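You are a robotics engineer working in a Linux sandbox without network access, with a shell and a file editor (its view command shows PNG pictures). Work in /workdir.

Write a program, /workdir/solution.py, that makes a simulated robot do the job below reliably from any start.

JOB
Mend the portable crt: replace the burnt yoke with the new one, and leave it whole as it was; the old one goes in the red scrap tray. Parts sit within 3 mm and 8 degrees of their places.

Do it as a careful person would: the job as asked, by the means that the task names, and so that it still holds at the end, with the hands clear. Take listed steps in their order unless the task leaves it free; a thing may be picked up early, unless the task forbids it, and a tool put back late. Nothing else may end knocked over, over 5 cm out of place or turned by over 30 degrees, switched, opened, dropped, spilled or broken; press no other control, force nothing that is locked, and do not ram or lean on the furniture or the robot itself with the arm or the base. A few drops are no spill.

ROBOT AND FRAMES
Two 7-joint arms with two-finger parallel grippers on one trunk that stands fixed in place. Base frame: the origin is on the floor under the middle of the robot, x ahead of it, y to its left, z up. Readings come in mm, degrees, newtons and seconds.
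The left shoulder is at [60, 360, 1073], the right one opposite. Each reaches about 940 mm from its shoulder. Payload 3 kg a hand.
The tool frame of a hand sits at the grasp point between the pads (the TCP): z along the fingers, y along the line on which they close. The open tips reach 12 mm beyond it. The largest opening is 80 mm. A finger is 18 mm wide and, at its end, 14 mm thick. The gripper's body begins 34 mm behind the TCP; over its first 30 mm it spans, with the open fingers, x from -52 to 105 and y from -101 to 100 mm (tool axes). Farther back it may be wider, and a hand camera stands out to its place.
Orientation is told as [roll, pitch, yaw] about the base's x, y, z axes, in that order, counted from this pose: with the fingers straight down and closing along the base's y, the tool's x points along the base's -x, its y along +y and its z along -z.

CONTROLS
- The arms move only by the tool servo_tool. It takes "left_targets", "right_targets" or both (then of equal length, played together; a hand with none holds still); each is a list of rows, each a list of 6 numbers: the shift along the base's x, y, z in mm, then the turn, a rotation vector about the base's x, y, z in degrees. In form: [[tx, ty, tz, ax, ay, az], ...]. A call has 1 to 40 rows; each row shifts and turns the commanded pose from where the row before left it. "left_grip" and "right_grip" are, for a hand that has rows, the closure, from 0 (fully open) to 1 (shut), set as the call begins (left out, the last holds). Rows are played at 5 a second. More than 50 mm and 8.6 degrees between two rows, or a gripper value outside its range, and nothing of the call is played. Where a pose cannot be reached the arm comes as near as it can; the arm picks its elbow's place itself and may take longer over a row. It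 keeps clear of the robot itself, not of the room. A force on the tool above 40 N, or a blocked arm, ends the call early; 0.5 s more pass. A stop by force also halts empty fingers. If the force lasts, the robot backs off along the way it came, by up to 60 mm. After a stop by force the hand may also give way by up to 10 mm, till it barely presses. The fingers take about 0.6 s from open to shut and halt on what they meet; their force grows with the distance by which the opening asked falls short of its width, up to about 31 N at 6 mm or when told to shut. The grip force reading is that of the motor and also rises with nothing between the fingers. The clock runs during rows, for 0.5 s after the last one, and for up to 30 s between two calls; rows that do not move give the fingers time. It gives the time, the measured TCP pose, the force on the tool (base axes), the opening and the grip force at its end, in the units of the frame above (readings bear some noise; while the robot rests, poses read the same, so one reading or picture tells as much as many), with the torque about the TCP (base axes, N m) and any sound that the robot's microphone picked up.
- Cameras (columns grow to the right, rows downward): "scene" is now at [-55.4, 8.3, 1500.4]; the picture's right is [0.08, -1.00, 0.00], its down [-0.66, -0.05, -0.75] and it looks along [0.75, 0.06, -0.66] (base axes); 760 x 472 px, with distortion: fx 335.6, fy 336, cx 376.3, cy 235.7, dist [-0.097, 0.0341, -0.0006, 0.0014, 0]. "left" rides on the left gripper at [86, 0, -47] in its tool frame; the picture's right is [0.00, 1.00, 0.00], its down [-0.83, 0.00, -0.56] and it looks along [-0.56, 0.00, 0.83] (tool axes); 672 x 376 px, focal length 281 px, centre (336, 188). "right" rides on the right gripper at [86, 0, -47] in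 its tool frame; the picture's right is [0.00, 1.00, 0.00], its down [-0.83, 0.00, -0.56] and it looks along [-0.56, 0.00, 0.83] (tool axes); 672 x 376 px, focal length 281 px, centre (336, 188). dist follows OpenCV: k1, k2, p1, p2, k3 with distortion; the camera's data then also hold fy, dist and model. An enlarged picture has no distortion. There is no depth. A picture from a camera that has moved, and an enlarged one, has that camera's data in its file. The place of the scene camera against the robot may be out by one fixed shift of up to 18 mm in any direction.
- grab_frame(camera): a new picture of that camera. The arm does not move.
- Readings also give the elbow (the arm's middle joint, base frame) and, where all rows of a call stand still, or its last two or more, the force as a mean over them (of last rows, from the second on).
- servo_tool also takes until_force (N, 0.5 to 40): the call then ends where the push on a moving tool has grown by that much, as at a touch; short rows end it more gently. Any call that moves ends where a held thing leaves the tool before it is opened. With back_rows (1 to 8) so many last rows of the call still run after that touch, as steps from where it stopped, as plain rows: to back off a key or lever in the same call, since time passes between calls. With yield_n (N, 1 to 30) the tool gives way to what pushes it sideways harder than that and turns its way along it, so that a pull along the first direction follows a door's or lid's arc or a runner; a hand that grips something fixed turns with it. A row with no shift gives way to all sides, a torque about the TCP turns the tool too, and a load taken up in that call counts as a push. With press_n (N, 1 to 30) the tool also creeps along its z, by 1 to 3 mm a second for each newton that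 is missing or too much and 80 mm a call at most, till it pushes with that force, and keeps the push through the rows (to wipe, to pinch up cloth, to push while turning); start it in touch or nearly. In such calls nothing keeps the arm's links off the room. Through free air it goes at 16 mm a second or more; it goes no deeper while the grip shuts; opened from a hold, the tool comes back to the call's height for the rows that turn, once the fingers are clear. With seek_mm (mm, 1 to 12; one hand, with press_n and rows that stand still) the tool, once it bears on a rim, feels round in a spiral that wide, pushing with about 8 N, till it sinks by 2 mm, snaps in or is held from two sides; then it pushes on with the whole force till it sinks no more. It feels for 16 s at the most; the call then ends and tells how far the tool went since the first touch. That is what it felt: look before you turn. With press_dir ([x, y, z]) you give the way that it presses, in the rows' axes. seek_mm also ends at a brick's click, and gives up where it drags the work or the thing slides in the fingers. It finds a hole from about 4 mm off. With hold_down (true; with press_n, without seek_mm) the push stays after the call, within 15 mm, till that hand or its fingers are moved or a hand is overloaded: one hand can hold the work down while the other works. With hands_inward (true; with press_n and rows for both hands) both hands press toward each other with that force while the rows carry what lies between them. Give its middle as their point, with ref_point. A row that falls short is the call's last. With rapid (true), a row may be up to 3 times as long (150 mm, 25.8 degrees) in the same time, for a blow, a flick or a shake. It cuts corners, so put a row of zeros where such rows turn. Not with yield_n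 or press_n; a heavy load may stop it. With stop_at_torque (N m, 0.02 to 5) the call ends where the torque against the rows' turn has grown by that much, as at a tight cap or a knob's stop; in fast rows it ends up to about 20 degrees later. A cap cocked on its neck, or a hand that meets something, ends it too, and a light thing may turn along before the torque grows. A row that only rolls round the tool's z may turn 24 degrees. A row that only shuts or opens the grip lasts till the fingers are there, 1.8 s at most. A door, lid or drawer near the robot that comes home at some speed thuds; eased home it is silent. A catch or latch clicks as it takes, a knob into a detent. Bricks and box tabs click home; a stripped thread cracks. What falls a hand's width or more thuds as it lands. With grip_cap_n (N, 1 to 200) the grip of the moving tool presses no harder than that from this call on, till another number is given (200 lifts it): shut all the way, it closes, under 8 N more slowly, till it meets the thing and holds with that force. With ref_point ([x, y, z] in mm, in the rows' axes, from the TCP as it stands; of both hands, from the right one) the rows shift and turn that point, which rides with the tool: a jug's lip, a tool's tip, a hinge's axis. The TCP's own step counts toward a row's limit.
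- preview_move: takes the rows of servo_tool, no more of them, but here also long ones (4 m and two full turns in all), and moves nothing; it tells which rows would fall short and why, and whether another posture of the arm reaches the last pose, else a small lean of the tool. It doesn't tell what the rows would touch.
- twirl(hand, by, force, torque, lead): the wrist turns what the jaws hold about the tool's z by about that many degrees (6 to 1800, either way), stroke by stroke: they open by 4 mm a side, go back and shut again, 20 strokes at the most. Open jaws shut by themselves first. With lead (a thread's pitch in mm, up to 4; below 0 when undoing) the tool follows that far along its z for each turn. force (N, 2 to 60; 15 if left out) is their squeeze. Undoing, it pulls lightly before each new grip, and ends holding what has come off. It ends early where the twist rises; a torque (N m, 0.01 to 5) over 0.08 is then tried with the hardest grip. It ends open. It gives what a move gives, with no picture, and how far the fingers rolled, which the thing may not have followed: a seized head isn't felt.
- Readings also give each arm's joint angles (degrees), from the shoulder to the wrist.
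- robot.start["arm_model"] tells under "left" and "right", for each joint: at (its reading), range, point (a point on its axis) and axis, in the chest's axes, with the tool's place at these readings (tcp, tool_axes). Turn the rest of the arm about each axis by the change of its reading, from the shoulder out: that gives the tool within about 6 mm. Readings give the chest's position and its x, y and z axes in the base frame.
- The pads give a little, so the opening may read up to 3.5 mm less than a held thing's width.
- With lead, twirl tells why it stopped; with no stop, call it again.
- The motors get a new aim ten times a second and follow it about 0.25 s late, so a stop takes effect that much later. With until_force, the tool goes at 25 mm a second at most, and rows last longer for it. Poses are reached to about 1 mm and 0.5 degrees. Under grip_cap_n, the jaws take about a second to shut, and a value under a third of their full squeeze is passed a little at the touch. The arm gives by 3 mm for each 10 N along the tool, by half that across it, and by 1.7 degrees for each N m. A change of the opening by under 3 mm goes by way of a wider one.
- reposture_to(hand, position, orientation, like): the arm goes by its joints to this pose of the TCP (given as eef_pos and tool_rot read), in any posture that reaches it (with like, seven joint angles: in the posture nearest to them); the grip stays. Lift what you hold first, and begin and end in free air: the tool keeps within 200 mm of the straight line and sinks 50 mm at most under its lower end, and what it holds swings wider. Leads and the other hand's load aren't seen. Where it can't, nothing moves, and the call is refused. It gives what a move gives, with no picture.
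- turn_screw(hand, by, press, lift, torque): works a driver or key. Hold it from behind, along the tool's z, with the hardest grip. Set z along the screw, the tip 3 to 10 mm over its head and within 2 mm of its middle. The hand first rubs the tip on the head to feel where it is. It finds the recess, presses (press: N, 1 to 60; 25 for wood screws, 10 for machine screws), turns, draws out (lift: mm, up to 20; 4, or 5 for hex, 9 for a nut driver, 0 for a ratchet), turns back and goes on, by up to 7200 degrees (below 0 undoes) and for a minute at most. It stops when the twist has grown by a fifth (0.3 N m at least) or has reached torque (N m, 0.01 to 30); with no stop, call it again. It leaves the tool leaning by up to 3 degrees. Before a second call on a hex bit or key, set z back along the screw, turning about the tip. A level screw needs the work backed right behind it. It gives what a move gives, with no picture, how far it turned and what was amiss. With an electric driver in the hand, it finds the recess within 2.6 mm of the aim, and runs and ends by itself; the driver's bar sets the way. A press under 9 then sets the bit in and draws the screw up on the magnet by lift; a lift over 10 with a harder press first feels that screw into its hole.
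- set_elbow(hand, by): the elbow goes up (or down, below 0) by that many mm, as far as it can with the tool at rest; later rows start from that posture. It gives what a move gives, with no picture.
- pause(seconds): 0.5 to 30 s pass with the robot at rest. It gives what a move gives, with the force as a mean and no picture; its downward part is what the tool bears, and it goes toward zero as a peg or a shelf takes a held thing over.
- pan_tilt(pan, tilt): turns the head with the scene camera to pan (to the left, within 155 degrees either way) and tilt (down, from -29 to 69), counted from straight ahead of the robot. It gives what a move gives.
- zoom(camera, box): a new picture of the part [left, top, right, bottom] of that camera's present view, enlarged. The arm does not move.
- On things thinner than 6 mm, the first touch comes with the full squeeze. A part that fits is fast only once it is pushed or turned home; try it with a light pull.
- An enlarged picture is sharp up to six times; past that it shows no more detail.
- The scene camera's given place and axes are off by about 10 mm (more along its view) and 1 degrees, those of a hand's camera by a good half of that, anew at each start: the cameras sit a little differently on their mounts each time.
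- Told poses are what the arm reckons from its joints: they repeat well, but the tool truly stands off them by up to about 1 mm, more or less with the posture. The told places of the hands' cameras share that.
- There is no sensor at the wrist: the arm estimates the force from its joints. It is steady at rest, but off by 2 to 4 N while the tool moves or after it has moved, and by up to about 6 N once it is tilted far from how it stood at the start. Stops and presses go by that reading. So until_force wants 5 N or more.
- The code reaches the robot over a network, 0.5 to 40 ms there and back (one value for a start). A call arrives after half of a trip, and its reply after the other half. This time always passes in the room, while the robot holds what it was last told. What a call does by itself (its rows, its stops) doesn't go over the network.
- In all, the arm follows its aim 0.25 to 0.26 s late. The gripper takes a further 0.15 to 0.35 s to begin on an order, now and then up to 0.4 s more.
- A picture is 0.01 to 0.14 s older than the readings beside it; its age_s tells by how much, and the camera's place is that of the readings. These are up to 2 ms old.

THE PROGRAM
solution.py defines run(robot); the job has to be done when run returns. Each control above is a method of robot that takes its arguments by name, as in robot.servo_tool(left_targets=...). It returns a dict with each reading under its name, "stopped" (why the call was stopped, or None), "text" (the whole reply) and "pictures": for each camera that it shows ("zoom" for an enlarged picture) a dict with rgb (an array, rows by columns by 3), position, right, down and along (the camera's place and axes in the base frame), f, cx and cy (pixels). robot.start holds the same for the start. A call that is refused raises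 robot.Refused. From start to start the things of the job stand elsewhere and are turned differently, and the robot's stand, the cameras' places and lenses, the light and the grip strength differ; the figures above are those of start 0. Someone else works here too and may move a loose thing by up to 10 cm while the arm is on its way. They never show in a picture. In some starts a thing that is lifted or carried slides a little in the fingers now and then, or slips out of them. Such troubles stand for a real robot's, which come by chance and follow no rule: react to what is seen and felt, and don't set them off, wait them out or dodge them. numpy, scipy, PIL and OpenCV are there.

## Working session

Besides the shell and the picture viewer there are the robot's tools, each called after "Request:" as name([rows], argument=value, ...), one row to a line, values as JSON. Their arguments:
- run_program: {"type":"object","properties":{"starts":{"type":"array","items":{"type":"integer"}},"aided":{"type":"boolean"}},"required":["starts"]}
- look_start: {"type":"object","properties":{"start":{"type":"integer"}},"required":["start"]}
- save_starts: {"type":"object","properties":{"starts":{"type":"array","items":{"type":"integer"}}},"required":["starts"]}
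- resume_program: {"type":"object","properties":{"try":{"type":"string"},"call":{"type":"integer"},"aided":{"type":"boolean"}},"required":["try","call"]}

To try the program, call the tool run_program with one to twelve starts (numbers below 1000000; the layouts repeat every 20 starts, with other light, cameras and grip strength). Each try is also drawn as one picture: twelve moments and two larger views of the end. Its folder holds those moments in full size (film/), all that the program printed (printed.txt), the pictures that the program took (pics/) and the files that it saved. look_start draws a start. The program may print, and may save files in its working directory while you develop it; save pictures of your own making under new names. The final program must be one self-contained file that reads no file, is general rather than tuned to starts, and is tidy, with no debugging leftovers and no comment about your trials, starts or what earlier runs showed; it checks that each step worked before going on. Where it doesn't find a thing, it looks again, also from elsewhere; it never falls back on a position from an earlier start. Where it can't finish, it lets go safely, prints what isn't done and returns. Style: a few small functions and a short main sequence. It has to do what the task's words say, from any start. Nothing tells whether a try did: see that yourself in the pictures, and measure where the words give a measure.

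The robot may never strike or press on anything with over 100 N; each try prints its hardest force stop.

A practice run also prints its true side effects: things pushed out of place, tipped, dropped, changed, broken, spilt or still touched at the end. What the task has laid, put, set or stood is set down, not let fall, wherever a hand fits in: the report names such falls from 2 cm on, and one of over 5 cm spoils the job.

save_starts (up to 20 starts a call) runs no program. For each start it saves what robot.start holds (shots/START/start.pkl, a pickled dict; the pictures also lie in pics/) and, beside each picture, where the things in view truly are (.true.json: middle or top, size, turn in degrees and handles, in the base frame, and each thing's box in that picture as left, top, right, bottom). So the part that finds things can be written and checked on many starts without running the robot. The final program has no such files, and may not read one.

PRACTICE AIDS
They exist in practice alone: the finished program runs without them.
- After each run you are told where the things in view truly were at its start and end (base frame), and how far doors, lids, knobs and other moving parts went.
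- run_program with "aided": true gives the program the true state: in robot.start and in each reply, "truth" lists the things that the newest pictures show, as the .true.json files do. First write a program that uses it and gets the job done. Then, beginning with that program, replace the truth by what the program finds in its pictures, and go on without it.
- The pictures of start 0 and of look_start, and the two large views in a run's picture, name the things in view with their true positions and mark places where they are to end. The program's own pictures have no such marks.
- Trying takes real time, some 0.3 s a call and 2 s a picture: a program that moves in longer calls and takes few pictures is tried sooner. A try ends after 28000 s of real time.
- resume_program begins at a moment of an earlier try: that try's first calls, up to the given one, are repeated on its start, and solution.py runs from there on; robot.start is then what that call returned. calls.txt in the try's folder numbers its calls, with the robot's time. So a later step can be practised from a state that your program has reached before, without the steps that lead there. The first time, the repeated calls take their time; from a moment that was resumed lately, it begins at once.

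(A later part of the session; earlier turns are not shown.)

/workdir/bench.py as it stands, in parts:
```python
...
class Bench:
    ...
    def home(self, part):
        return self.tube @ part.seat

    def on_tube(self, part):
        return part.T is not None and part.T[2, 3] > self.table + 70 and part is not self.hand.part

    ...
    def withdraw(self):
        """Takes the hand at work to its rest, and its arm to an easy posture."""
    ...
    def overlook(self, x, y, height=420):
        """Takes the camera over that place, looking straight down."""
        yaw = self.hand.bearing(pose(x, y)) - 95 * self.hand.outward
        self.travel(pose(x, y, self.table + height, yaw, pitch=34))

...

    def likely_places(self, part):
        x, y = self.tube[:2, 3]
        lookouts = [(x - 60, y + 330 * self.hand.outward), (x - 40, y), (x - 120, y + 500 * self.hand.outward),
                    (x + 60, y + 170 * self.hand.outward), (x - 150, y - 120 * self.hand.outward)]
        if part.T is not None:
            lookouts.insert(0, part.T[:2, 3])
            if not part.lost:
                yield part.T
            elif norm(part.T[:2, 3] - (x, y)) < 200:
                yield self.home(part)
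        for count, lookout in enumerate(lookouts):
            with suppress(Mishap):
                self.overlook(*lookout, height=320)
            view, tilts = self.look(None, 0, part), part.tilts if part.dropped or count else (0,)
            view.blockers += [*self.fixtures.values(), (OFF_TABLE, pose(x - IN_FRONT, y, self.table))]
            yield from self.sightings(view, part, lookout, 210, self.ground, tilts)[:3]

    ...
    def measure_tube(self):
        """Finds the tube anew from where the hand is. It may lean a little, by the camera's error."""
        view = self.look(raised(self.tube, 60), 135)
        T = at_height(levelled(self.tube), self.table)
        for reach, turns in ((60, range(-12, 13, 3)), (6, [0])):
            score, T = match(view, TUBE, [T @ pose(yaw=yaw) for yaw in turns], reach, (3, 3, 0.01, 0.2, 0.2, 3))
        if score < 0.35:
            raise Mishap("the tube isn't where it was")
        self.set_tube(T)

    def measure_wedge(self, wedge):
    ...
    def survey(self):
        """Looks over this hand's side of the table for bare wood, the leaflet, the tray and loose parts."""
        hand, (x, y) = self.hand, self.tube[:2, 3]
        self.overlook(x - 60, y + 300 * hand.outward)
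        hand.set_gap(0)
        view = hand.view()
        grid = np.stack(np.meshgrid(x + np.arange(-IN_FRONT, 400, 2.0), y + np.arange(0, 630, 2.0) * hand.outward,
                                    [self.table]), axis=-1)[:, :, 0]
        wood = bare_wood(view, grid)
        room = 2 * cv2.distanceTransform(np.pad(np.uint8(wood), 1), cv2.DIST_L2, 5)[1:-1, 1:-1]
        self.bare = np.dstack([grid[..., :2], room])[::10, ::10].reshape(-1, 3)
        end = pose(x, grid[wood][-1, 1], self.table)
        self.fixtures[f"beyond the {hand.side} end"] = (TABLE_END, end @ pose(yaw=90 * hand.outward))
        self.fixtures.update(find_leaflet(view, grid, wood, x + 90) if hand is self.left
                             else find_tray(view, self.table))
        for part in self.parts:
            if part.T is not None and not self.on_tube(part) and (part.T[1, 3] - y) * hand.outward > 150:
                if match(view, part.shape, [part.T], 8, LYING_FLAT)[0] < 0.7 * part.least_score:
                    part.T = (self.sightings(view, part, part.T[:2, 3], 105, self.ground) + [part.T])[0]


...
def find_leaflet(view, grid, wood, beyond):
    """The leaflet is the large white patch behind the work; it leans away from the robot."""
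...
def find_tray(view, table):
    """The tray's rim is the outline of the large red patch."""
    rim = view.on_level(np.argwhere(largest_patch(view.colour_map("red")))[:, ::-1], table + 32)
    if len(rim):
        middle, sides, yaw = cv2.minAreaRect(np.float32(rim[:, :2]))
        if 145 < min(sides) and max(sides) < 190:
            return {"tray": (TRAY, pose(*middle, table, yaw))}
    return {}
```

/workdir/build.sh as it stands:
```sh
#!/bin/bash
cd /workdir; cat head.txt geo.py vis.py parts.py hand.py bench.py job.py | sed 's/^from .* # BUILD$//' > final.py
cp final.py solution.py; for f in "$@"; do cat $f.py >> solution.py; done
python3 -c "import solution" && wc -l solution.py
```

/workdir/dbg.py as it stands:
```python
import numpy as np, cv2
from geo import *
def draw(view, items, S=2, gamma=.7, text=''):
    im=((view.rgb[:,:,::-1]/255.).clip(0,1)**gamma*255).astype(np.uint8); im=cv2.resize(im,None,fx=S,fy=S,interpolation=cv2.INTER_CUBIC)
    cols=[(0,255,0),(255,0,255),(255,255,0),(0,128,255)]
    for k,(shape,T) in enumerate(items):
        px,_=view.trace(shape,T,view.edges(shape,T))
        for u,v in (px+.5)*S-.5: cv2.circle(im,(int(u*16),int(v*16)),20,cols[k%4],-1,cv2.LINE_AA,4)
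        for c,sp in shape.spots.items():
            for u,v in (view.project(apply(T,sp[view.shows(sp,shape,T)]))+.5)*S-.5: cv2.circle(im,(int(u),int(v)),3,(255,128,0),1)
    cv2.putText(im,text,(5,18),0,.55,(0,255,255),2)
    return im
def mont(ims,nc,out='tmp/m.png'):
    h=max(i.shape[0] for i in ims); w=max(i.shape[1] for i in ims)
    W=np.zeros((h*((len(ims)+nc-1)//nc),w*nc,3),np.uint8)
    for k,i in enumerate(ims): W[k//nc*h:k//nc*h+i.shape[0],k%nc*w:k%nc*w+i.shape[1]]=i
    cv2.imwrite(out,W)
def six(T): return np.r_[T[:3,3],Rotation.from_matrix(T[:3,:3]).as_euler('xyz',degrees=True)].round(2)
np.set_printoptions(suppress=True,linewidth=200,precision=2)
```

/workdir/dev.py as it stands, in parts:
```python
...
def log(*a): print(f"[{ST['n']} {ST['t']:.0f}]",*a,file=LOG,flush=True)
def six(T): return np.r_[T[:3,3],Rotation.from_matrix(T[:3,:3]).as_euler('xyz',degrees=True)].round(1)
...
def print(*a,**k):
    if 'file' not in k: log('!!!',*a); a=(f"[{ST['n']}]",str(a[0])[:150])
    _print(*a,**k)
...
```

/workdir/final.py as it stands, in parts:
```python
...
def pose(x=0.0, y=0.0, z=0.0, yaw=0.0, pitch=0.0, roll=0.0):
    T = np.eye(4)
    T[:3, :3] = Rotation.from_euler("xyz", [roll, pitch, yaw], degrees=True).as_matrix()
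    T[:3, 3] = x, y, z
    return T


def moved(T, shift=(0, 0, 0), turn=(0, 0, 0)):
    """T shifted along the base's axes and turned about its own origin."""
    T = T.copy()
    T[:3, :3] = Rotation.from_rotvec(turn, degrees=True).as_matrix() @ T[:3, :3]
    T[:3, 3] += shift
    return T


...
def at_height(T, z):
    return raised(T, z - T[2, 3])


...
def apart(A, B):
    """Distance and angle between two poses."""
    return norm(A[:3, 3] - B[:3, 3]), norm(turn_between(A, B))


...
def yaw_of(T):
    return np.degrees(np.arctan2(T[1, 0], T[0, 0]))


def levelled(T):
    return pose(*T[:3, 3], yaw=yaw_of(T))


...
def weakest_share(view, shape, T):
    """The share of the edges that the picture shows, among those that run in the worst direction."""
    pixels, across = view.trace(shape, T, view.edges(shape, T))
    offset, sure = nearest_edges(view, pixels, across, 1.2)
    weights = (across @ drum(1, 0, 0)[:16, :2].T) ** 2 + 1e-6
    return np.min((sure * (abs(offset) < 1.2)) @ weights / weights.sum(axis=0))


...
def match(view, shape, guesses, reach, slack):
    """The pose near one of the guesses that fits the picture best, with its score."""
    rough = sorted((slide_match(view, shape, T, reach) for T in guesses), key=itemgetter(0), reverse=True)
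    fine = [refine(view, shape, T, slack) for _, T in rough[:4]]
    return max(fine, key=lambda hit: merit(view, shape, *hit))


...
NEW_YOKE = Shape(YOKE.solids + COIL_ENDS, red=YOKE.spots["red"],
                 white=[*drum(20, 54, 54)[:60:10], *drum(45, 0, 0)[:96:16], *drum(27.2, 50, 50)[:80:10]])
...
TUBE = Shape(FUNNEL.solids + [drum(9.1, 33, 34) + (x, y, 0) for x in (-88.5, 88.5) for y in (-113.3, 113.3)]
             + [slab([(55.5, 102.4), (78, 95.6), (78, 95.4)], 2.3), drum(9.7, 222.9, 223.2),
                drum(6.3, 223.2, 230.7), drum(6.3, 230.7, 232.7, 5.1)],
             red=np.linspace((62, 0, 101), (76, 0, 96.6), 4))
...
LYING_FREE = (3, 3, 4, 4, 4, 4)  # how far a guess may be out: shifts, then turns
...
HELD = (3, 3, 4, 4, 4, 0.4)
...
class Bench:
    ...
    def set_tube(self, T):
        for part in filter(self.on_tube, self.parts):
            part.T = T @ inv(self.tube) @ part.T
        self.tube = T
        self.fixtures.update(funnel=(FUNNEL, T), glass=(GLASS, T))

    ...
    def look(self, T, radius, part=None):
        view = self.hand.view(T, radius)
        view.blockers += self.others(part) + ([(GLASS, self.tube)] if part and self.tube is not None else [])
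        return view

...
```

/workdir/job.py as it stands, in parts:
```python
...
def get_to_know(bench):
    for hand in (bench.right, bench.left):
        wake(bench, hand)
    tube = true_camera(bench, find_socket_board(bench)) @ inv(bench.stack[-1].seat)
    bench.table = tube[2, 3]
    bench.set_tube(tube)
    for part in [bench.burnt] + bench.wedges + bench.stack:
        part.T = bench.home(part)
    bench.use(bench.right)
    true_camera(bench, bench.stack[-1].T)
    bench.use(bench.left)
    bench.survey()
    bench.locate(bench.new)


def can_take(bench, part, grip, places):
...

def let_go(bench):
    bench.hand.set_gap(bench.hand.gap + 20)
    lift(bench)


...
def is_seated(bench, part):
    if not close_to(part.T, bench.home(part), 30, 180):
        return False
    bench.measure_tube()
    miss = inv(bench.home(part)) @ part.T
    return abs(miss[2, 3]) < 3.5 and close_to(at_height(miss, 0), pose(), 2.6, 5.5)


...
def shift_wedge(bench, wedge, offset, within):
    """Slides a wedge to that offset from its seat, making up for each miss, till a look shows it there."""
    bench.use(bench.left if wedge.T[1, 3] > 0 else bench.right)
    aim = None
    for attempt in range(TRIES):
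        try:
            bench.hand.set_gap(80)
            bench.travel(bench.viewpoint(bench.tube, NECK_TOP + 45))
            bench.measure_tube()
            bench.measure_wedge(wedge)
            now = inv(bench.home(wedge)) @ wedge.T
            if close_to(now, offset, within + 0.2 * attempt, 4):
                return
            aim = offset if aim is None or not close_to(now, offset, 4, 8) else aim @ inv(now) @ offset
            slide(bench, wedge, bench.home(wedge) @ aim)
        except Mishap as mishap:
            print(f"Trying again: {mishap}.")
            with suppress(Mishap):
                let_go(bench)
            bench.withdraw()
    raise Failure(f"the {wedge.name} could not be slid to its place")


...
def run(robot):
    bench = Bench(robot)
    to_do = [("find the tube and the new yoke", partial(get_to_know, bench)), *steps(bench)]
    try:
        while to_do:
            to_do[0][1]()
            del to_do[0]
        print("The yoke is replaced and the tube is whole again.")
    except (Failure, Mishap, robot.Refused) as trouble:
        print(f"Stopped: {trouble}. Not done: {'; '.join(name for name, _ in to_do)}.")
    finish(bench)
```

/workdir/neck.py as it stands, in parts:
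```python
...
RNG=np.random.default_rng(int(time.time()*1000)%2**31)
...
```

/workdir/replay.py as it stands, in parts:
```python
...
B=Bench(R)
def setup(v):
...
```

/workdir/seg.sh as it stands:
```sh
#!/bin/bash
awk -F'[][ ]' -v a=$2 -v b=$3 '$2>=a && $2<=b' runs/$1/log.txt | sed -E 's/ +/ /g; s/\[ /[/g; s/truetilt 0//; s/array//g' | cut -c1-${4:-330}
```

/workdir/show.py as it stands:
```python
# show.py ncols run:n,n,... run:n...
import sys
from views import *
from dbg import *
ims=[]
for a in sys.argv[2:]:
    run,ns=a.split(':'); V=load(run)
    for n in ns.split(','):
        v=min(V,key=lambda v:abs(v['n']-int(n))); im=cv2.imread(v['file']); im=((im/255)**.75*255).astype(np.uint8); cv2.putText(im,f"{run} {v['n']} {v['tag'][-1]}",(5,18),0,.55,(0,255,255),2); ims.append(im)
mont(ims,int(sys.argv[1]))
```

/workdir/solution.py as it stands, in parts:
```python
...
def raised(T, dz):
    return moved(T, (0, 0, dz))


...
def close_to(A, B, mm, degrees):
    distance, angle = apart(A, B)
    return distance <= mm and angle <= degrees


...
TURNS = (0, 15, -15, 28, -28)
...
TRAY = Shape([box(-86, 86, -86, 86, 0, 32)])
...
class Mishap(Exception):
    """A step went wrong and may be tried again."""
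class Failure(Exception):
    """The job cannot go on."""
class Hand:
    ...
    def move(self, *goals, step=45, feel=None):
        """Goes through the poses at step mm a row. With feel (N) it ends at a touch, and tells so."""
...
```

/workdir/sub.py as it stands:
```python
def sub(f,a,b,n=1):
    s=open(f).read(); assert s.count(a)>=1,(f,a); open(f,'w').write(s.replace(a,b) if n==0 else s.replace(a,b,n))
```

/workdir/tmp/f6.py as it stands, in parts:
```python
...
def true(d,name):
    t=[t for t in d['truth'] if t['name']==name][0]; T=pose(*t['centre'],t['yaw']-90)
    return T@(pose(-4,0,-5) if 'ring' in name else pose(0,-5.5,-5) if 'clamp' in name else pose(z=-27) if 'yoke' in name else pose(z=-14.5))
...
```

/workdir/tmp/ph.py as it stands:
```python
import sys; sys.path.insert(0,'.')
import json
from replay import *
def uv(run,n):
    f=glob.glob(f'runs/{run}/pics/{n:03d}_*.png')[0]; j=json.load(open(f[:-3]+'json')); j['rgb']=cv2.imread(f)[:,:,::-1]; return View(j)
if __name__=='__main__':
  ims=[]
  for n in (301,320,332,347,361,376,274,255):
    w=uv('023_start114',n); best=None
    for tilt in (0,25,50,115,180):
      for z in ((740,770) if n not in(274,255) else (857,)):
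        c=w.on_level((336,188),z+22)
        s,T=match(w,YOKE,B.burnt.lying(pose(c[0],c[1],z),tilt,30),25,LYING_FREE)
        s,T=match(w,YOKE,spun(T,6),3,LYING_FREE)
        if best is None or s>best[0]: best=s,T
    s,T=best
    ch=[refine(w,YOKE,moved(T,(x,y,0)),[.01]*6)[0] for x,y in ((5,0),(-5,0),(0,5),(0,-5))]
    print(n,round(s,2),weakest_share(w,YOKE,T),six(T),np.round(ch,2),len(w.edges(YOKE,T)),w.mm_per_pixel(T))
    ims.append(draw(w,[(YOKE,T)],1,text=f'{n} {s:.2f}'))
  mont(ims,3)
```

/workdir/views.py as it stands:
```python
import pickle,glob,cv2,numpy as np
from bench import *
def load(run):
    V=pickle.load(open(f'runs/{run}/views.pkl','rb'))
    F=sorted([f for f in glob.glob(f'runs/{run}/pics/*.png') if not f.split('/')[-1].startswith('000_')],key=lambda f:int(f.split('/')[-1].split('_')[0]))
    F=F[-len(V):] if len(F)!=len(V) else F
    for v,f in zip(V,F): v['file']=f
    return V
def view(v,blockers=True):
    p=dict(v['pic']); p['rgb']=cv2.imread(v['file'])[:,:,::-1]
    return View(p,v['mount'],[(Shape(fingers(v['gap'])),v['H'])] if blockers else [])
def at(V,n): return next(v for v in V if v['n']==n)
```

```bash
cd /workdir && cat > tmp/seat.py <<'E'
import sys; sys.path.insert(0,'.')
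import re,collections
from replay import *
S=collections.defaultdict(list); P={p.name:p for p in B.parts}
def T6(s): x=[float(a) for a in s.split()]; return pose(*x[:3],x[5],x[4],x[3])
for f in glob.glob('runs/02[24]*/log.txt'):
    tube=None; seen=None
    for l in open(f):
        if m:=re.search(r'\]  tube ([\d.]+) \[(.*?)\]',l):
            new=T6(m[2])@pose(z=-222)
            if seen:
                for k,t in(('old',tube),('new',new)):
                    miss=inv(t@P[seen[0]].seat)@seen[1]; S[seen[0],k].append((*apart(at_height(miss,0),pose()),miss[2,3]))
            tube=new
        m=re.search(r'see (.*) True score ([\d.]+) \[.*?\] \[(.*?)\]',l); seen=(m[1],T6(m[3])) if m else None
for k in sorted(S): a=np.array(S[k]); print(k,len(a),*[np.percentile(abs(a[:,i]),[50,90,100]).round(1) for i in range(3)])
# false fits of the tube
rng=np.random.default_rng(0); R=[]
for run in ('024_start0','024_start3','024_start114','022_start107'):
    V=[v for v in load(run) if v['tag'][-1]=='measure_tube']
    for v in V[::4]:
        b=setup(v); t0=b.tube
        for d in (0,85):
            a=rng.uniform(0,6.3); b.set_tube(moved(t0,(d*np.cos(a),d*np.sin(a),0))); w=b.look(None,0); T=at_height(levelled(b.tube),b.table)
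            for reach, turns in ((60, range(-12, 13, 3)), (6, [0])):
                s,T=match(w,TUBE,[T@pose(yaw=y) for y in turns],reach,(3,3,.01,.2,.2,3))
            R.append((apart(T,t0)[0]<4,s,weakest_share(w,TUBE,T) if s else 0))
R=np.array(R)
for k in(1,0): print(k,(R[:,0]==k).sum(),*[np.percentile(R[R[:,0]==k,i],[0,10,50,90,100]).round(2) for i in(1,2)])
E
time python3 tmp/seat.py
```

```text
('clamp', 'new') 10 [0.6 0.9 1.1] [3.8 4.3 4.4] [2.2 3.2 3.4]
('clamp', 'old') 10 [0.7 0.9 0.9] [3.7 4.3 4.5] [2.2 3.2 3.4]
('new yoke', 'new') 21 [0.3 0.5 0.6] [0.5 0.7 1.2] [1.1 1.3 1.5]
('new yoke', 'old') 21 [0.5 1.1 1.5] [0.5 0.7 1.2] [1.1 1.3 1.5]
('purple ring', 'new') 9 [0.9 1.1 1.2] [1.6 3.1 3.8] [1.  1.4 1.6]
('purple ring', 'old') 9 [0.5 1.2 1.3] [1.6 3.  4. ] [1.  1.4 1.6]
('socket board', 'new') 8 [0.3 1.  1. ] [2.1 2.5 2.8] [0.7 0.8 0.8]
('socket board', 'old') 8 [0.8 1.2 1.4] [2.2 2.4 2.7] [0.7 0.8 0.8]
('white ring', 'new') 10 [0.8 1.2 1.2] [1.1 1.5 1.6] [0.2 0.7 0.9]
('white ring', 'old') 10 [0.5 2.1 2.2] [1.2 1.5 1.6] [0.2 0.7 0.9]
('yellow ring', 'new') 10 [0.9 1.1 1.2] [1.5 2.9 3.6] [0.9 1.4 1.5]
('yellow ring', 'old') 10 [0.6 1.  1.3] [1.6 3.  3.7] [0.9 1.4 1.5]
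1 30 [0.61 0.63 0.72 0.74 0.76] [0.61 0.65 0.74 0.77 0.79]
0 30 [0.07 0.07 0.12 0.19 0.26] [0.05 0.07 0.1  0.15 0.26]
real	1m1.141s
user	1m44.240s
sys	0m1.295s
```

```bash
cd /workdir && ls runs/023_start113/pics | grep png | tr '\n' ' ' | sed 's/.png//g; s/_zoom//g' | cut -c150-; echo; ls runs/023_start117/pics | grep png | tr '\n' ' ' | sed 's/.png//g; s/_zoom//g'| cut -c150-
```

```text
48 168 174_left 178 197 202 203 219 220 232 233 245 246 261 262 264 265 277 278 280 281 293 294 299_right 303 322 325_right 332_left 335 349 350 362 363 368 369 383 384 398 399 401 402 415 416 418 419 430 431 439_left 442 456 457 466 467 472_left 475 487 488 496 497 502_left 505 520 521 530 531 536_left 539 552 553 562 563 568_left 571 586 587 595 596 

44 164 170_left 173 194 198 199 213 214 216 217 229 230 235 236 248 249 255_right 258 276 279_right 287_left 290 309 315_left 318 329 330 340 341 343 344 356 357 359 360 374 375 380 381 395 396 403_left 407 418 419 430 431 436_left 439 450 451 460 461 466_left 469 481 482 492 493 498_left 501 513 514 524 525 530_left 534 546 547 555 556 
```

```bash
cd /workdir && cat > tmp/yy.py <<'E'
import sys; sys.path.insert(0,'.'); sys.path.insert(0,'tmp')
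from ph import *
ims=[]
for run,C,ns in (('023_start113',(590,-100),(349,362,368,430)),('023_start117',(690,0),(329,340,343,395))):
  for n in ns:
    w=uv(run,n); z=857 if n!=ns[0] else 989
    c=(*C,z) if n!=ns[0] else (C[0]-30,C[1]+78,z)
    s,T=match(w,NEW_YOKE,[pose(*c,180+y) for y in range(-12,13,3)],25,LYING_FREE)
    s,T=match(w,NEW_YOKE,[T@pose(yaw=y) for y in range(-12,13,3)],3,LYING_FREE)
    print(run,n,round(s,2),six(T))
    if n==ns[0]: print([(y,round(float(r[0]),2),round(float(yaw_of(r[1])),1)) for y in range(-12,13,3) for r in [match(w,NEW_YOKE,[T@pose(yaw=180-yaw_of(T)+y)],8,HELD)]])
    ims.append(draw(w,[(NEW_YOKE,T)] if n!=ns[0] else [],1,text=f'{n} {s:.2f}')[:,100:-100])
mont(ims,4)
E
python3 tmp/yy.py
```

```text
023_start113 349 0.55 [556.39 -20.5  989.18  -0.46  -0.64 179.76]
[(-12, 0.46, 168.1), (-9, 0.5, 170.4), (-6, 0.45, 175.0), (-3, 0.45, 178.3), (0, 0.55, 179.8), (3, 0.48, -178.6), (6, 0.44, -173.9), (9, 0.46, -170.6), (12, 0.47, -166.5)]
023_start113 362 0.62 [ 585.68  -98.91  857.41   -0.84   -1.   -176.8 ]
023_start113 368 0.61 [ 584.94 -102.65  862.46   -0.37   -0.22 -176.03]
023_start113 430 0.57 [ 585.07 -102.36  862.37    0.     -0.23 -176.02]
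023_start117 329 0.53 [ 673.52   76.65  985.75    0.54    0.91 -179.93]
[(-12, 0.46, 167.7), (-9, 0.45, 170.8), (-6, 0.46, 175.3), (-3, 0.51, 178.8), (0, 0.53, -179.9), (3, 0.45, -178.5), (6, 0.42, -173.7), (9, 0.41, -170.6), (12, 0.42, -167.6)]
023_start117 340 0.66 [ 704.53   -0.14  854.16   -0.28    0.34 -176.61]
023_start117 343 0.63 [ 704.53   -3.89  854.37   -0.11    0.3  -176.48]
023_start117 395 0.58 [ 692.11   -3.78  848.73    0.89   -0.54 -177.41]
```

View /workdir/tmp/m.png

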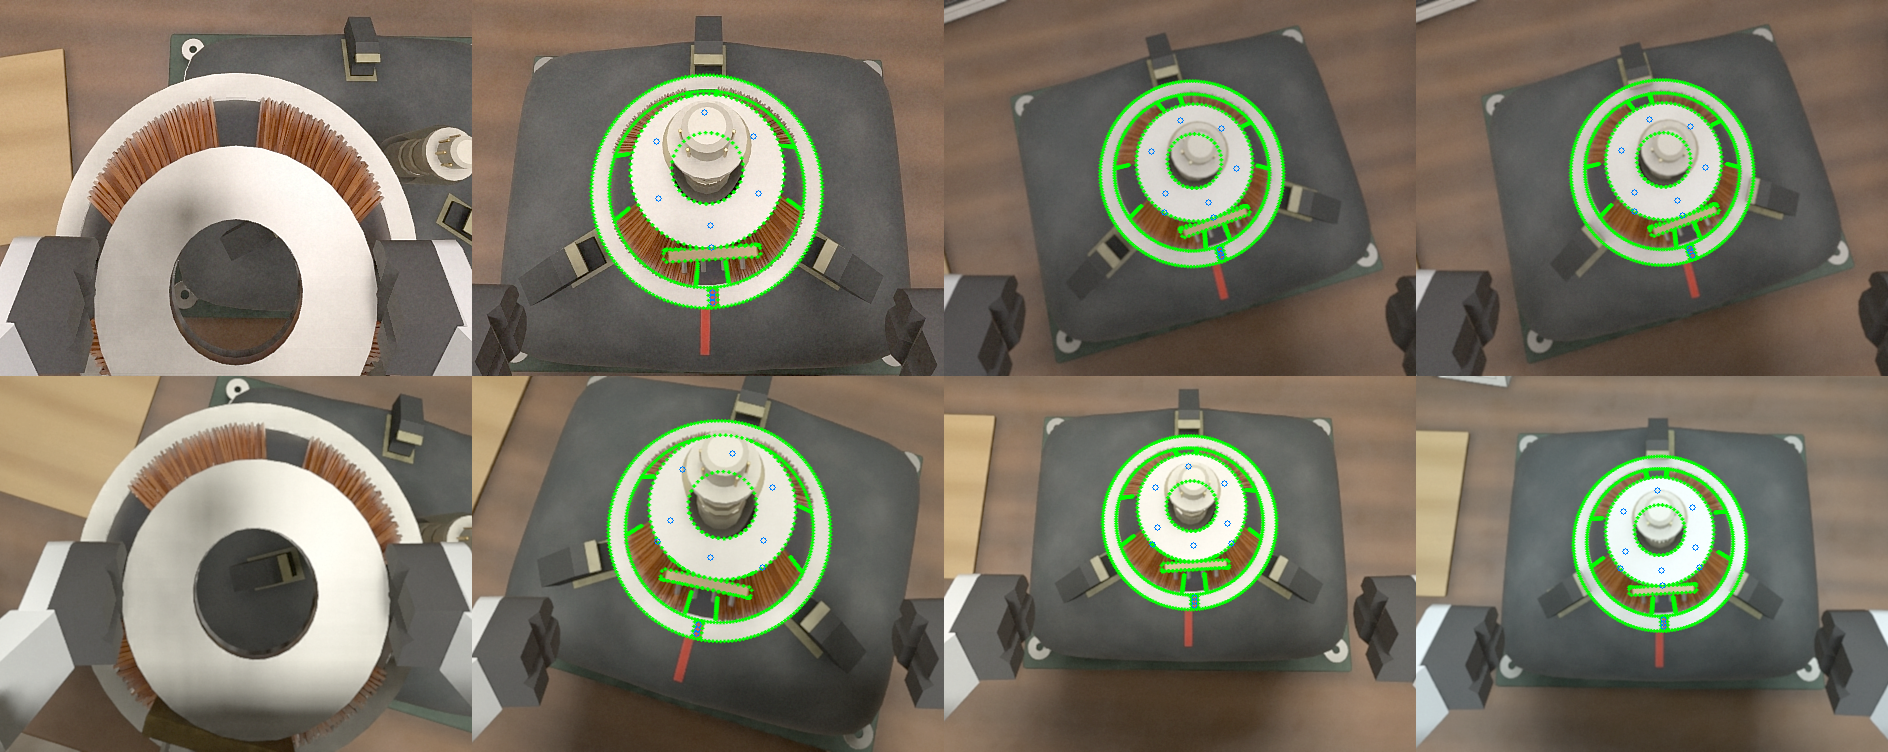

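```bash
cd /workdir && python3 - <<'E'
from sub import sub
sub('bench.py','''    def likely_places(self, part):
        x, y = self.tube[:2, 3]
        lookouts = [(x - 60, y + 330 * self.hand.outward), (x - 40, y), (x - 120, y + 500 * self.hand.outward),
                    (x + 60, y + 170 * self.hand.outward), (x - 150, y - 120 * self.hand.outward)]
''','''    def lookouts(self):
        return [self.tube[:2, 3] + (ahead, aside * self.hand.outward)
                for ahead, aside in ((-60, 330), (-40, 0), (-120, 500), (60, 170), (-150, -120))]

    def likely_places(self, part):
        (x, y), lookouts = self.tube[:2, 3], self.lookouts()
''')
sub('bench.py','''                yield part.T
            elif''','''                yield part.T
                if self.on_tube(part):
                    self.measure_tube()
                    yield part.T
            elif''')
sub('bench.py','''        """Finds the tube anew from where the hand is. It may lean a little, by the camera's error."""
        view = self.look(raised(self.tube, 60), 135)
        T = at_height(levelled(self.tube), self.table)
        for reach, turns in ((60, range(-12, 13, 3)), (6, [0])):
            score, T = match(view, TUBE, [T @ pose(yaw=yaw) for yaw in turns], reach, (3, 3, 0.01, 0.2, 0.2, 3))
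        if score < 0.35:
            raise Mishap("the tube isn't where it was")
        self.set_tube(T)
''','''        """Finds the tube anew, from where the hand is or else from farther off.
        It may seem to lean a little, by the camera's error."""
        for within in (60, 120, 120):
            view = self.look(raised(self.tube, 60), 75 + within)
            T = at_height(levelled(self.tube), self.table)
            for reach, turns in ((within, range(-12, 13, 3)), (6, [0])):
                score, T = match(view, TUBE, [T @ pose(yaw=yaw) for yaw in turns], reach, (3, 3, 0.01, 0.2, 0.2, 3))
            if score > 0.35:
                return self.set_tube(T)
            self.hand.move(raised(self.hand.T, 70), moved(self.hand.T, (-30, 20 * self.hand.outward, 70)), step=20)
        raise Failure("the tube is no longer to be seen")

    def locate_tray(self):
        for lookout in self.lookouts():
            with suppress(Mishap):
                self.overlook(*lookout)
            if (T := find_tray(self.hand.view(), self.table)) is not None:
                self.fixtures["tray"] = (TRAY, T)
                return
        if "tray" not in self.fixtures:
            raise Failure("the scrap tray is nowhere to be seen")
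''')
sub('bench.py','''        self.fixtures.update(find_leaflet(view, grid, wood, x + 90) if hand is self.left
                             else find_tray(view, self.table))
''','''        if hand is self.left:
            self.fixtures.update(find_leaflet(view, grid, wood, x + 90))
        else:
            self.locate_tray()
''')
sub('bench.py','''            return {"tray": (TRAY, pose(*middle, table, yaw))}
    return {}''','''            return pose(*middle, table, yaw)
    return None''')
sub('bench.py','''        self.overlook(x - 60, y + 300 * hand.outward)
''','''        self.overlook(*self.lookouts()[0])
''')
sub('bench.py','((-60, 330), (-40, 0)','((-60, 300), (-40, 0)')
sub('job.py','''        bench.survey()
    if "tray" not in bench.fixtures:
        raise Mishap("the scrap tray isn't to be seen")
''','''        bench.survey()
''')
sub('job.py','''    if not close_to(part.T, bench.home(part), 30, 180):
        return False
    bench.measure_tube()
    miss = inv(bench.home(part)) @ part.T
    return abs(miss[2, 3]) < 3.5 and''','''    seen = part.T
    if not close_to(seen, bench.home(part), 30, 180):
        return False
    bench.measure_tube()
    part.T, miss = seen, inv(bench.home(part)) @ seen
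    return abs(miss[2, 3]) < 4.5 and''')
sub('job.py','''    aim = None
    for attempt''','''    aim, sides = None, TURNS
    for attempt''')
sub('job.py','NECK_TOP + 45))','NECK_TOP + 45, sides))')
sub('job.py','''                let_go(bench)
            bench.withdraw()
    raise Failure(f"the {wedge''','''                let_go(bench)
            bench.withdraw()
            sides = np.roll(sides, 2)
    raise Failure(f"the {wedge''')
sub('job.py','except (Failure, Mishap, robot.Refused) as trouble:','except Exception as trouble:')
E
cat sub.py; ./build.sh; python3 -m pyflakes solution.py 2>&1 | head; awk 'length>120{print FILENAME": "FNR": "length}' solution.py
python3 - <<'E'
import glob,json,pickle,numpy as np
for s in range(20):
    try:
        t=json.load(open(glob.glob(f'/workdir/shots/{s}/pics/*scene.true.json')[0]))
    except Exception as e: continue
    t=t if isinstance(t,list) else t.get('things',t)
    d={x['name']:np.array(x.get('centre',x.get('top',[0,0,0]))) for x in t}
    if 'new yoke' in d and 'socket board' in d: print(s,(d['new yoke']-d['socket board'])[:2],end='; ')
E
```

```text
def sub(f,a,b,n=1):
    s=open(f).read(); assert s.count(a)>=1,(f,a); open(f,'w').write(s.replace(a,b) if n==0 else s.replace(a,b,n))
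1317 solution.py
python3.13: No module named pyflakes
0 [ -3. 372.]; 1 [-84. 296.]; 2 [-32. 329.]; 3 [-31. 255.]; 4 [ 27. 354.]; 5 [ 76. 333.]; 6 [-21. 410.]; 7 [ 17. 293.]; 8 [-51. 321.]; 9 [-28. 226.]; 10 [-20. 289.]; 11 [ 54. 358.]; 12 [-10. 298.]; 13 [ 53. 290.]; 14 [ 10. 233.]; 15 [-21. 323.]; 16 [ -4. 362.]; 17 [-23. 230.]; 18 [-67. 255.]; 19 [ -2. 342.]; 
```

```bash
cd /workdir && cat > blind.py <<'E'

# ======== dev: first looks fail; the tube isn't where it is thought to be
_ft=find_tray; _mw=Bench.measure_wedge; _steps=steps; CNT={'t':0,'w':0}
def find_tray(*a):
    CNT['t']+=1; T=_ft(*a); log('!!! tray',CNT['t'],None if T is None else six(T))
    return T if CNT['t']>3 else None
def mw(b,w):
    CNT['w']+=1
    if CNT['w'] in(1,2,7): raise Mishap('wedge look spoilt')
    return _mw(b,w)
Bench.measure_wedge=mw
def shifted(bench,f):
    a=RNG.uniform(0,6.3); bench.set_tube(moved(bench.tube,(80*np.cos(a),80*np.sin(a),0))); log('!!! SHIFT',round(np.degrees(a))); f()
def steps(bench):
    for k,(name,f) in enumerate(_steps(bench)): yield name,partial(shifted,bench,f) if k in(2,6,13) else f
P_DROP,NEAR=0.2,450
E
./build.sh dev drop blind
```

```text
1425 solution.py
```

Request:
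run_program(starts=[1,6,9,12,17,19], aided=true)

```text
start 1: the program ran to its end; ended at 236 s after 100 calls; force stops 0; side effects: none; picture: runs/025_start1/film.png
truly, at the start (base frame, mm): new yoke middle [506.0, 246.0, 771.0], turned -8.0 degrees; yoke wedge middle [557.0, -106.0, 853.0], turned -120.0 degrees; yoke wedge middle [655.0, -50.0, 853.0], turned 0.0 degrees; yoke wedge middle [557.0, 6.0, 853.0], turned 120.0 degrees; yellow magnet ring middle [586.0, -50.0, 927.0], turned -90.0 degrees; purple magnet ring middle [586.0, -50.0, 937.0], turned -90.0 degrees; white magnet ring middle [586.0, -50.0, 947.0], turned -90.0 degrees; neck clamp middle [590.0, -56.0, 917.0], turned -90.0 degrees; socket board middle [590.0, -50.0, 979.0], turned -90.0 degrees; burnt yoke middle [590.0, -50.0, 884.0], turned -90.0 degrees; scrap top [605.0, -322.0, 744.0], turned -96.0 degrees; yoke board middle [599.0, 244.0, 743.0], turned -89.0 degrees; tube leaflet middle [890.0, 321.0, 873.0], turned -90.0 degrees
truly, at the end (base frame, mm): new yoke middle [506.0, 246.0, 771.0], turned -8.0 degrees; yoke wedge middle [557.0, -106.0, 853.0], turned -120.0 degrees; yoke wedge middle [655.0, -50.0, 853.0], turned 0.0 degrees; yoke wedge middle [557.0, 7.0, 853.0], turned 120.0 degrees; yellow magnet ring middle [586.0, -50.0, 927.0], turned -90.0 degrees; purple magnet ring middle [586.0, -50.0, 937.0], turned -90.0 degrees; white magnet ring middle [474.0, 507.0, 745.0], turned -14.0 degrees; neck clamp middle [590.0, -55.0, 917.0], turned -90.0 degrees; socket board middle [575.0, 510.0, 754.0], turned -19.0 degrees; burnt yoke middle [590.0, -50.0, 884.0], turned -90.0 degrees; scrap top [605.0, -322.0, 744.0], turned -96.0 degrees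; red scrap tray middle [605.0, -322.0, 756.0], turned -96.0 degrees
[98] Stopped: the tube is no longer to be seen. Not done: take off the purple ring; take off the yellow ring; take off the clamp; draw back the wedge at -6
real 232 cpu 42

start 6: the program ran to its end; ended at 511 s after 211 calls; force stops 0; side effects: none; picture: runs/025_start6/film.png
truly, at the start (base frame, mm): new yoke middle [669.0, 410.0, 772.0], turned -119.0 degrees; yoke wedge middle [657.0, -56.0, 853.0], turned -120.0 degrees; yoke wedge middle [755.0, 0.0, 853.0], turned 0.0 degrees; yoke wedge middle [657.0, 56.0, 853.0], turned 120.0 degrees; yellow magnet ring middle [686.0, 0.0, 927.0], turned -90.0 degrees; purple magnet ring middle [686.0, 0.0, 937.0], turned -90.0 degrees; white magnet ring middle [686.0, 0.0, 947.0], turned -90.0 degrees; neck clamp middle [690.0, -6.0, 917.0], turned -90.0 degrees; socket board middle [690.0, 0.0, 979.0], turned -90.0 degrees; burnt yoke middle [690.0, 0.0, 884.0], turned -90.0 degrees; scrap top [717.0, -332.0, 744.0], turned -91.0 degrees
truly, at the end (base frame, mm): new yoke middle [669.0, 410.0, 772.0], turned -119.0 degrees; yoke wedge middle [657.0, -57.0, 853.0], turned -120.0 degrees; yoke wedge middle [755.0, 0.0, 853.0], turned 0.0 degrees; yoke wedge middle [654.0, 64.0, 850.0], turned 120.0 degrees; yellow magnet ring middle [551.0, 477.0, 745.0], turned -53.0 degrees; purple magnet ring middle [651.0, 181.0, 745.0], turned -76.0 degrees; white magnet ring middle [570.0, 557.0, 745.0], turned -46.0 degrees; neck clamp middle [733.0, 174.0, 745.0], turned -99.0 degrees; socket board middle [573.0, 221.0, 754.0], turned -70.0 degrees; burnt yoke middle [690.0, 0.0, 884.0], turned -90.0 degrees; scrap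 top [717.0, -332.0, 744.0], turned -91.0 degrees
[113] Trying again: the purple ring slipped out of the fingers.
[179] Trying again: wedge look spoilt.
[184] Trying again: wedge look spoilt.
[209] Stopped: the tube is no longer to be seen. Not done: draw back the wedge at 180 degrees; draw back the wedge at 60 degrees; scrap the burnt yoke; fit 
real 507 cpu 87

start 9: the program ran to its end; ended at 236 s after 100 calls; force stops 0; side effects: none; picture: runs/025_start9/film.png
truly, at the start (base frame, mm): new yoke middle [612.0, 226.0, 773.0], turned -107.0 degrees; yoke wedge middle [607.0, -56.0, 853.0], turned -120.0 degrees; yoke wedge middle [705.0, 0.0, 853.0], turned 0.0 degrees; yoke wedge middle [607.0, 56.0, 853.0], turned 120.0 degrees; yellow magnet ring middle [636.0, 0.0, 927.0], turned -90.0 degrees; purple magnet ring middle [636.0, 0.0, 937.0], turned -90.0 degrees; white magnet ring middle [636.0, 0.0, 947.0], turned -90.0 degrees; neck clamp middle [640.0, -6.0, 917.0], turned -90.0 degrees; socket board middle [640.0, 0.0, 979.0], turned -90.0 degrees; burnt yoke middle [640.0, 0.0, 884.0], turned -90.0 degrees; scrap top [653.0, -307.0, 744.0], turned -116.0 degrees
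truly, at the end (base frame, mm): new yoke middle [612.0, 226.0, 773.0], turned -107.0 degrees; yoke wedge middle [607.0, -56.0, 853.0], turned -120.0 degrees; yoke wedge middle [705.0, 0.0, 853.0], turned 0.0 degrees; yoke wedge middle [607.0, 56.0, 853.0], turned 120.0 degrees; yellow magnet ring middle [636.0, 0.0, 927.0], turned -90.0 degrees; purple magnet ring middle [636.0, 0.0, 937.0], turned -90.0 degrees; white magnet ring middle [622.0, 557.0, 745.0], turned -30.0 degrees; neck clamp middle [640.0, -6.0, 917.0], turned -90.0 degrees; socket board middle [504.0, 281.0, 754.0], turned -65.0 degrees; burnt yoke middle [640.0, 0.0, 884.0], turned -90.0 degrees; scrap top [653.0, -307.0, 744.0], turned -116.0 degrees
[98] Stopped: the tube is no longer to be seen. Not done: take off the purple ring; take off the yellow ring; take off the clamp; draw back the wedge at -6
real 228 cpu 42

start 12: the program ran to its end; ended at 880 s after 302 calls; force stops 0; side effects: none; picture: runs/025_start12/film.png
truly, at the start (base frame, mm): new yoke middle [630.0, 348.0, 773.0], turned -70.0 degrees; yoke wedge middle [607.0, -6.0, 853.0], turned -120.0 degrees; yoke wedge middle [705.0, 50.0, 853.0], turned 0.0 degrees; yoke wedge middle [607.0, 106.0, 853.0], turned 120.0 degrees; yellow magnet ring middle [636.0, 50.0, 927.0], turned -90.0 degrees; purple magnet ring middle [636.0, 50.0, 937.0], turned -90.0 degrees; white magnet ring middle [636.0, 50.0, 947.0], turned -90.0 degrees; neck clamp middle [640.0, 44.0, 917.0], turned -90.0 degrees; socket board middle [640.0, 50.0, 979.0], turned -90.0 degrees; burnt yoke middle [640.0, 50.0, 884.0], turned -90.0 degrees; scrap top [721.0, -229.0, 744.0], turned -64.0 degrees; red scrap tray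 middle [721.0, -229.0, 756.0], turned -64.0 degrees
truly, at the end (base frame, mm): new yoke middle [630.0, 348.0, 773.0], turned -70.0 degrees; yoke wedge middle [602.0, -13.0, 850.0], turned -121.0 degrees; yoke wedge middle [714.0, 50.0, 850.0], turned 0.0 degrees; yoke wedge middle [603.0, 114.0, 850.0], turned 120.0 degrees; yellow magnet ring middle [542.0, 586.0, 745.0], turned -42.0 degrees; purple magnet ring middle [624.0, 529.0, 745.0], turned -50.0 degrees; white magnet ring middle [624.0, 606.0, 745.0], turned -25.0 degrees; neck clamp middle [528.0, 385.0, 745.0], turned -52.0 degrees; socket board middle [504.0, 310.0, 754.0], turned -61.0 degrees; burnt yoke middle [638.0, 44.0, 941.0], turned -88.0 degrees; scrap top [721.0, -229.0, 744.0], turned -64.0 degrees
[177] Trying again: wedge look spoilt.
[182] Trying again: wedge look spoilt.
[222] Trying again: wedge look spoilt.
[270] Trying again: the burnt yoke slipped out of the fingers.
[300] Stopped: the burnt yoke is nowhere to be seen. Not done: scrap the burnt yoke; fit the new yoke; push in the wedge at -60 degrees; push in the wedge a
real 1093 cpu 424

start 17: the program ran to its end; ended at 254 s after 104 calls; force stops 0; side effects: none; picture: runs/025_start17/film.png
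truly, at the start (base frame, mm): new yoke middle [667.0, 230.0, 773.0], turned -138.0 degrees; yoke wedge middle [657.0, -56.0, 853.0], turned -120.0 degrees; yoke wedge middle [755.0, 0.0, 853.0], turned 0.0 degrees; yoke wedge middle [657.0, 56.0, 853.0], turned 120.0 degrees; yellow magnet ring middle [686.0, 0.0, 927.0], turned -90.0 degrees; purple magnet ring middle [686.0, 0.0, 937.0], turned -90.0 degrees; white magnet ring middle [686.0, 0.0, 947.0], turned -90.0 degrees; neck clamp middle [690.0, -6.0, 917.0], turned -90.0 degrees; socket board middle [690.0, 0.0, 979.0], turned -90.0 degrees; burnt yoke middle [690.0, 0.0, 884.0], turned -90.0 degrees; scrap top [765.0, -322.0, 744.0], turned -113.0 degrees
truly, at the end (base frame, mm): new yoke middle [667.0, 230.0, 773.0], turned -138.0 degrees; yoke wedge middle [657.0, -56.0, 853.0], turned -120.0 degrees; yoke wedge middle [755.0, 0.0, 853.0], turned 0.0 degrees; yoke wedge middle [657.0, 56.0, 853.0], turned 120.0 degrees; yellow magnet ring middle [686.0, 0.0, 927.0], turned -90.0 degrees; purple magnet ring middle [686.0, 0.0, 937.0], turned -90.0 degrees; white magnet ring middle [673.0, 556.0, 745.0], turned -32.0 degrees; neck clamp middle [690.0, -6.0, 917.0], turned -90.0 degrees; socket board middle [555.0, 318.0, 754.0], turned -59.0 degrees; burnt yoke middle [690.0, 0.0, 884.0], turned -90.0 degrees; scrap top [765.0, -322.0, 744.0], turned -113.0 degrees
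[102] Stopped: the tube is no longer to be seen. Not done: take off the purple ring; take off the yellow ring; take off the clamp; draw back the wedge at -6
real 258 cpu 44

start 19: the program ran to its end; ended at 240 s after 100 calls; force stops 0; side effects: none; picture: runs/025_start19/film.png
truly, at the start (base frame, mm): new yoke middle [688.0, 292.0, 773.0], turned 161.0 degrees; yoke wedge middle [657.0, -106.0, 853.0], turned -120.0 degrees; yoke wedge middle [755.0, -50.0, 853.0], turned 0.0 degrees; yoke wedge middle [657.0, 6.0, 853.0], turned 120.0 degrees; yellow magnet ring middle [686.0, -50.0, 927.0], turned -90.0 degrees; purple magnet ring middle [686.0, -50.0, 937.0], turned -90.0 degrees; white magnet ring middle [686.0, -50.0, 947.0], turned -90.0 degrees; neck clamp middle [690.0, -56.0, 917.0], turned -90.0 degrees; socket board middle [690.0, -50.0, 979.0], turned -90.0 degrees; burnt yoke middle [690.0, -50.0, 884.0], turned -90.0 degrees; scrap top [736.0, -372.0, 744.0], turned -84.0 degrees; portable tube middle [690.0, -50.0, 862.0], turned -90.0 degrees; yoke board middle [673.0, 223.0, 743.0], turned -112.0 degrees
truly, at the end (base frame, mm): new yoke middle [688.0, 292.0, 773.0], turned 161.0 degrees; yoke wedge middle [657.0, -106.0, 853.0], turned -120.0 degrees; yoke wedge middle [755.0, -50.0, 853.0], turned 0.0 degrees; yoke wedge middle [657.0, 7.0, 853.0], turned 120.0 degrees; yellow magnet ring middle [686.0, -50.0, 927.0], turned -90.0 degrees; purple magnet ring middle [686.0, -50.0, 937.0], turned -90.0 degrees; white magnet ring middle [574.0, 506.0, 745.0], turned -19.0 degrees; neck clamp middle [690.0, -55.0, 917.0], turned -90.0 degrees; socket board middle [674.0, 510.0, 754.0], turned -21.0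 degrees; burnt yoke middle [690.0, -50.0, 884.0], turned -90.0 degrees; scrap top [736.0, -372.0, 744.0], turned -84.0 degrees
[98] Stopped: the tube is no longer to be seen. Not done: take off the purple ring; take off the yellow ring; take off the clamp; draw back the wedge at -6
real 228 cpu 41
```

```bash
cd /workdir; ./seg.sh 025_start12 250 285 250 | grep -v "False score" | grep -E -v "overlook|withdraw|set_gap"; python3 show.py 3 025_start12:277,281,284 025_start1:93,95,97
```

```text
[251 586] !!! tray 2 [718.4 -226.4 740.2 0. 0. 26.2]
[253 591] !!! tray 3 None
[255 595] !!! tray 4 [719.8 -228. 740.2 0. 0. 25.9]
[255 595] survey {'leaflet': ([836.7, 49.3, 740.2]), 'tray': ([719.8, -228. , 740.2, 0. , 0. , 25.9])} 400
[257 600] inspect/travel r 13 [594.4 50.4 972.7] [0 48 180] e [0.5 0.2 0.5] g 80.0 F [-4. 0.8 1.4] q [24 21 17 115 -86 34 -70]
[258 600] see burnt yoke True score 0.66 [1.0] [638.8 49.7 858.4 -0.1 0.1 180. ] ERR [-1.2 -0.3 1.4] yaw -0.0 
[261 606] lower_onto/travel r 5 [635.6 50.4 961. ] [0 48 180] e [-0.2 0.8 0.2] g 76.0 F [-0.9 1.9 1.2] q [23 26 16 108 -86 32 -73]
[262 608] bring/lower_onto r 9 [635.9 49. 922.6] [0 48 -180] e [0.1 -0.6 -0.2] g 76.0 F [-1.6 1.4 2.5] q [22 31 16 107 -92 32 -68]
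[263 609] lower_onto/place r 2 [635.9 49. 922.7] [0 48 -180] e [0.1 -0.6 -0.1] g 76.0 F [-0.7 1.1 2. ] q [22 30 16 107 -92 32 -68]
[264 610] bring/lower_onto r 6 [636. 50.7 917.9] [-1 48 179] e [0.2 1.1 0.1] g 76.0 F [-2. 2.5 -0.7] q [23 31 16 106 -93 32 -66]
[266 614] bring/lift r 7 [635.1 50.3 925.8] [-1 48 179] e [-0.9 -0.3 -0.3] g 53.6 F [-1.2 -0.3 -0.3] q [23 30 16 107 -92 32 -68]
[267 620] bring/lift r 25 [636.8 50.8 1045.1] [-1 48 179] e [0.8 0.2 -0.2] g 53.6 F [-1.3 0.5 -2.2] q [20 19 20 108 -75 34 -85]
[268 622] set_down/travel r 5 [638.6 -39.5 1062.8] [-1 48 167] e [-80. 185.8 204.7] g 63.7 F [0. 1.6 1.2] q [16 10 18 116 -70 38 -82]
[268 622] !!! DROP burnt yoke [-0.5 -44.7]
[269 624] set_down/travel r 4 [639.4 -40. 1063.2] [-1 48 167] e [-79.2 185.3 205.1] g 0.0 F [-1.7 3.2 1.2] q [16 11 18 116 -70 38 -82]
[270 626] !!! Trying again: the burnt yoke slipped out of the fingers.
[271 627] bring/lift r 2 [639.3 -39.9 1073.6] [0 48 167] e [-0.1 0. 0.5] g 73.9 F [-0.8 1.3 0.4] q [16 10 18 116 -69 38 -83]
[278 642] !!! tray 5 [720.2 -229.4 740.2 0. 0. 26.3]
[278 642] survey {'leaflet': ([836.7, 49.3, 740.2]), 'tray': ([720.2, -229.4, 740.2, 0. , 0. , 26.3])} 402
[280 649] inspect/travel r 17 [595.3 61.9 972.3] [0 48 165] e [-0.1 0. 0.1] g 80.0 F [-1.7 3.6 0.2] q [25 25 22 109 -77 50 -67]
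[285 688] see burnt yoke True score 0.42 [0.0] [592.6 -58.8 787.1 -119. 41.3 9.8] ERR [-45.4 -102.8 -126.9] yaw -172.2 truetilt 26
```

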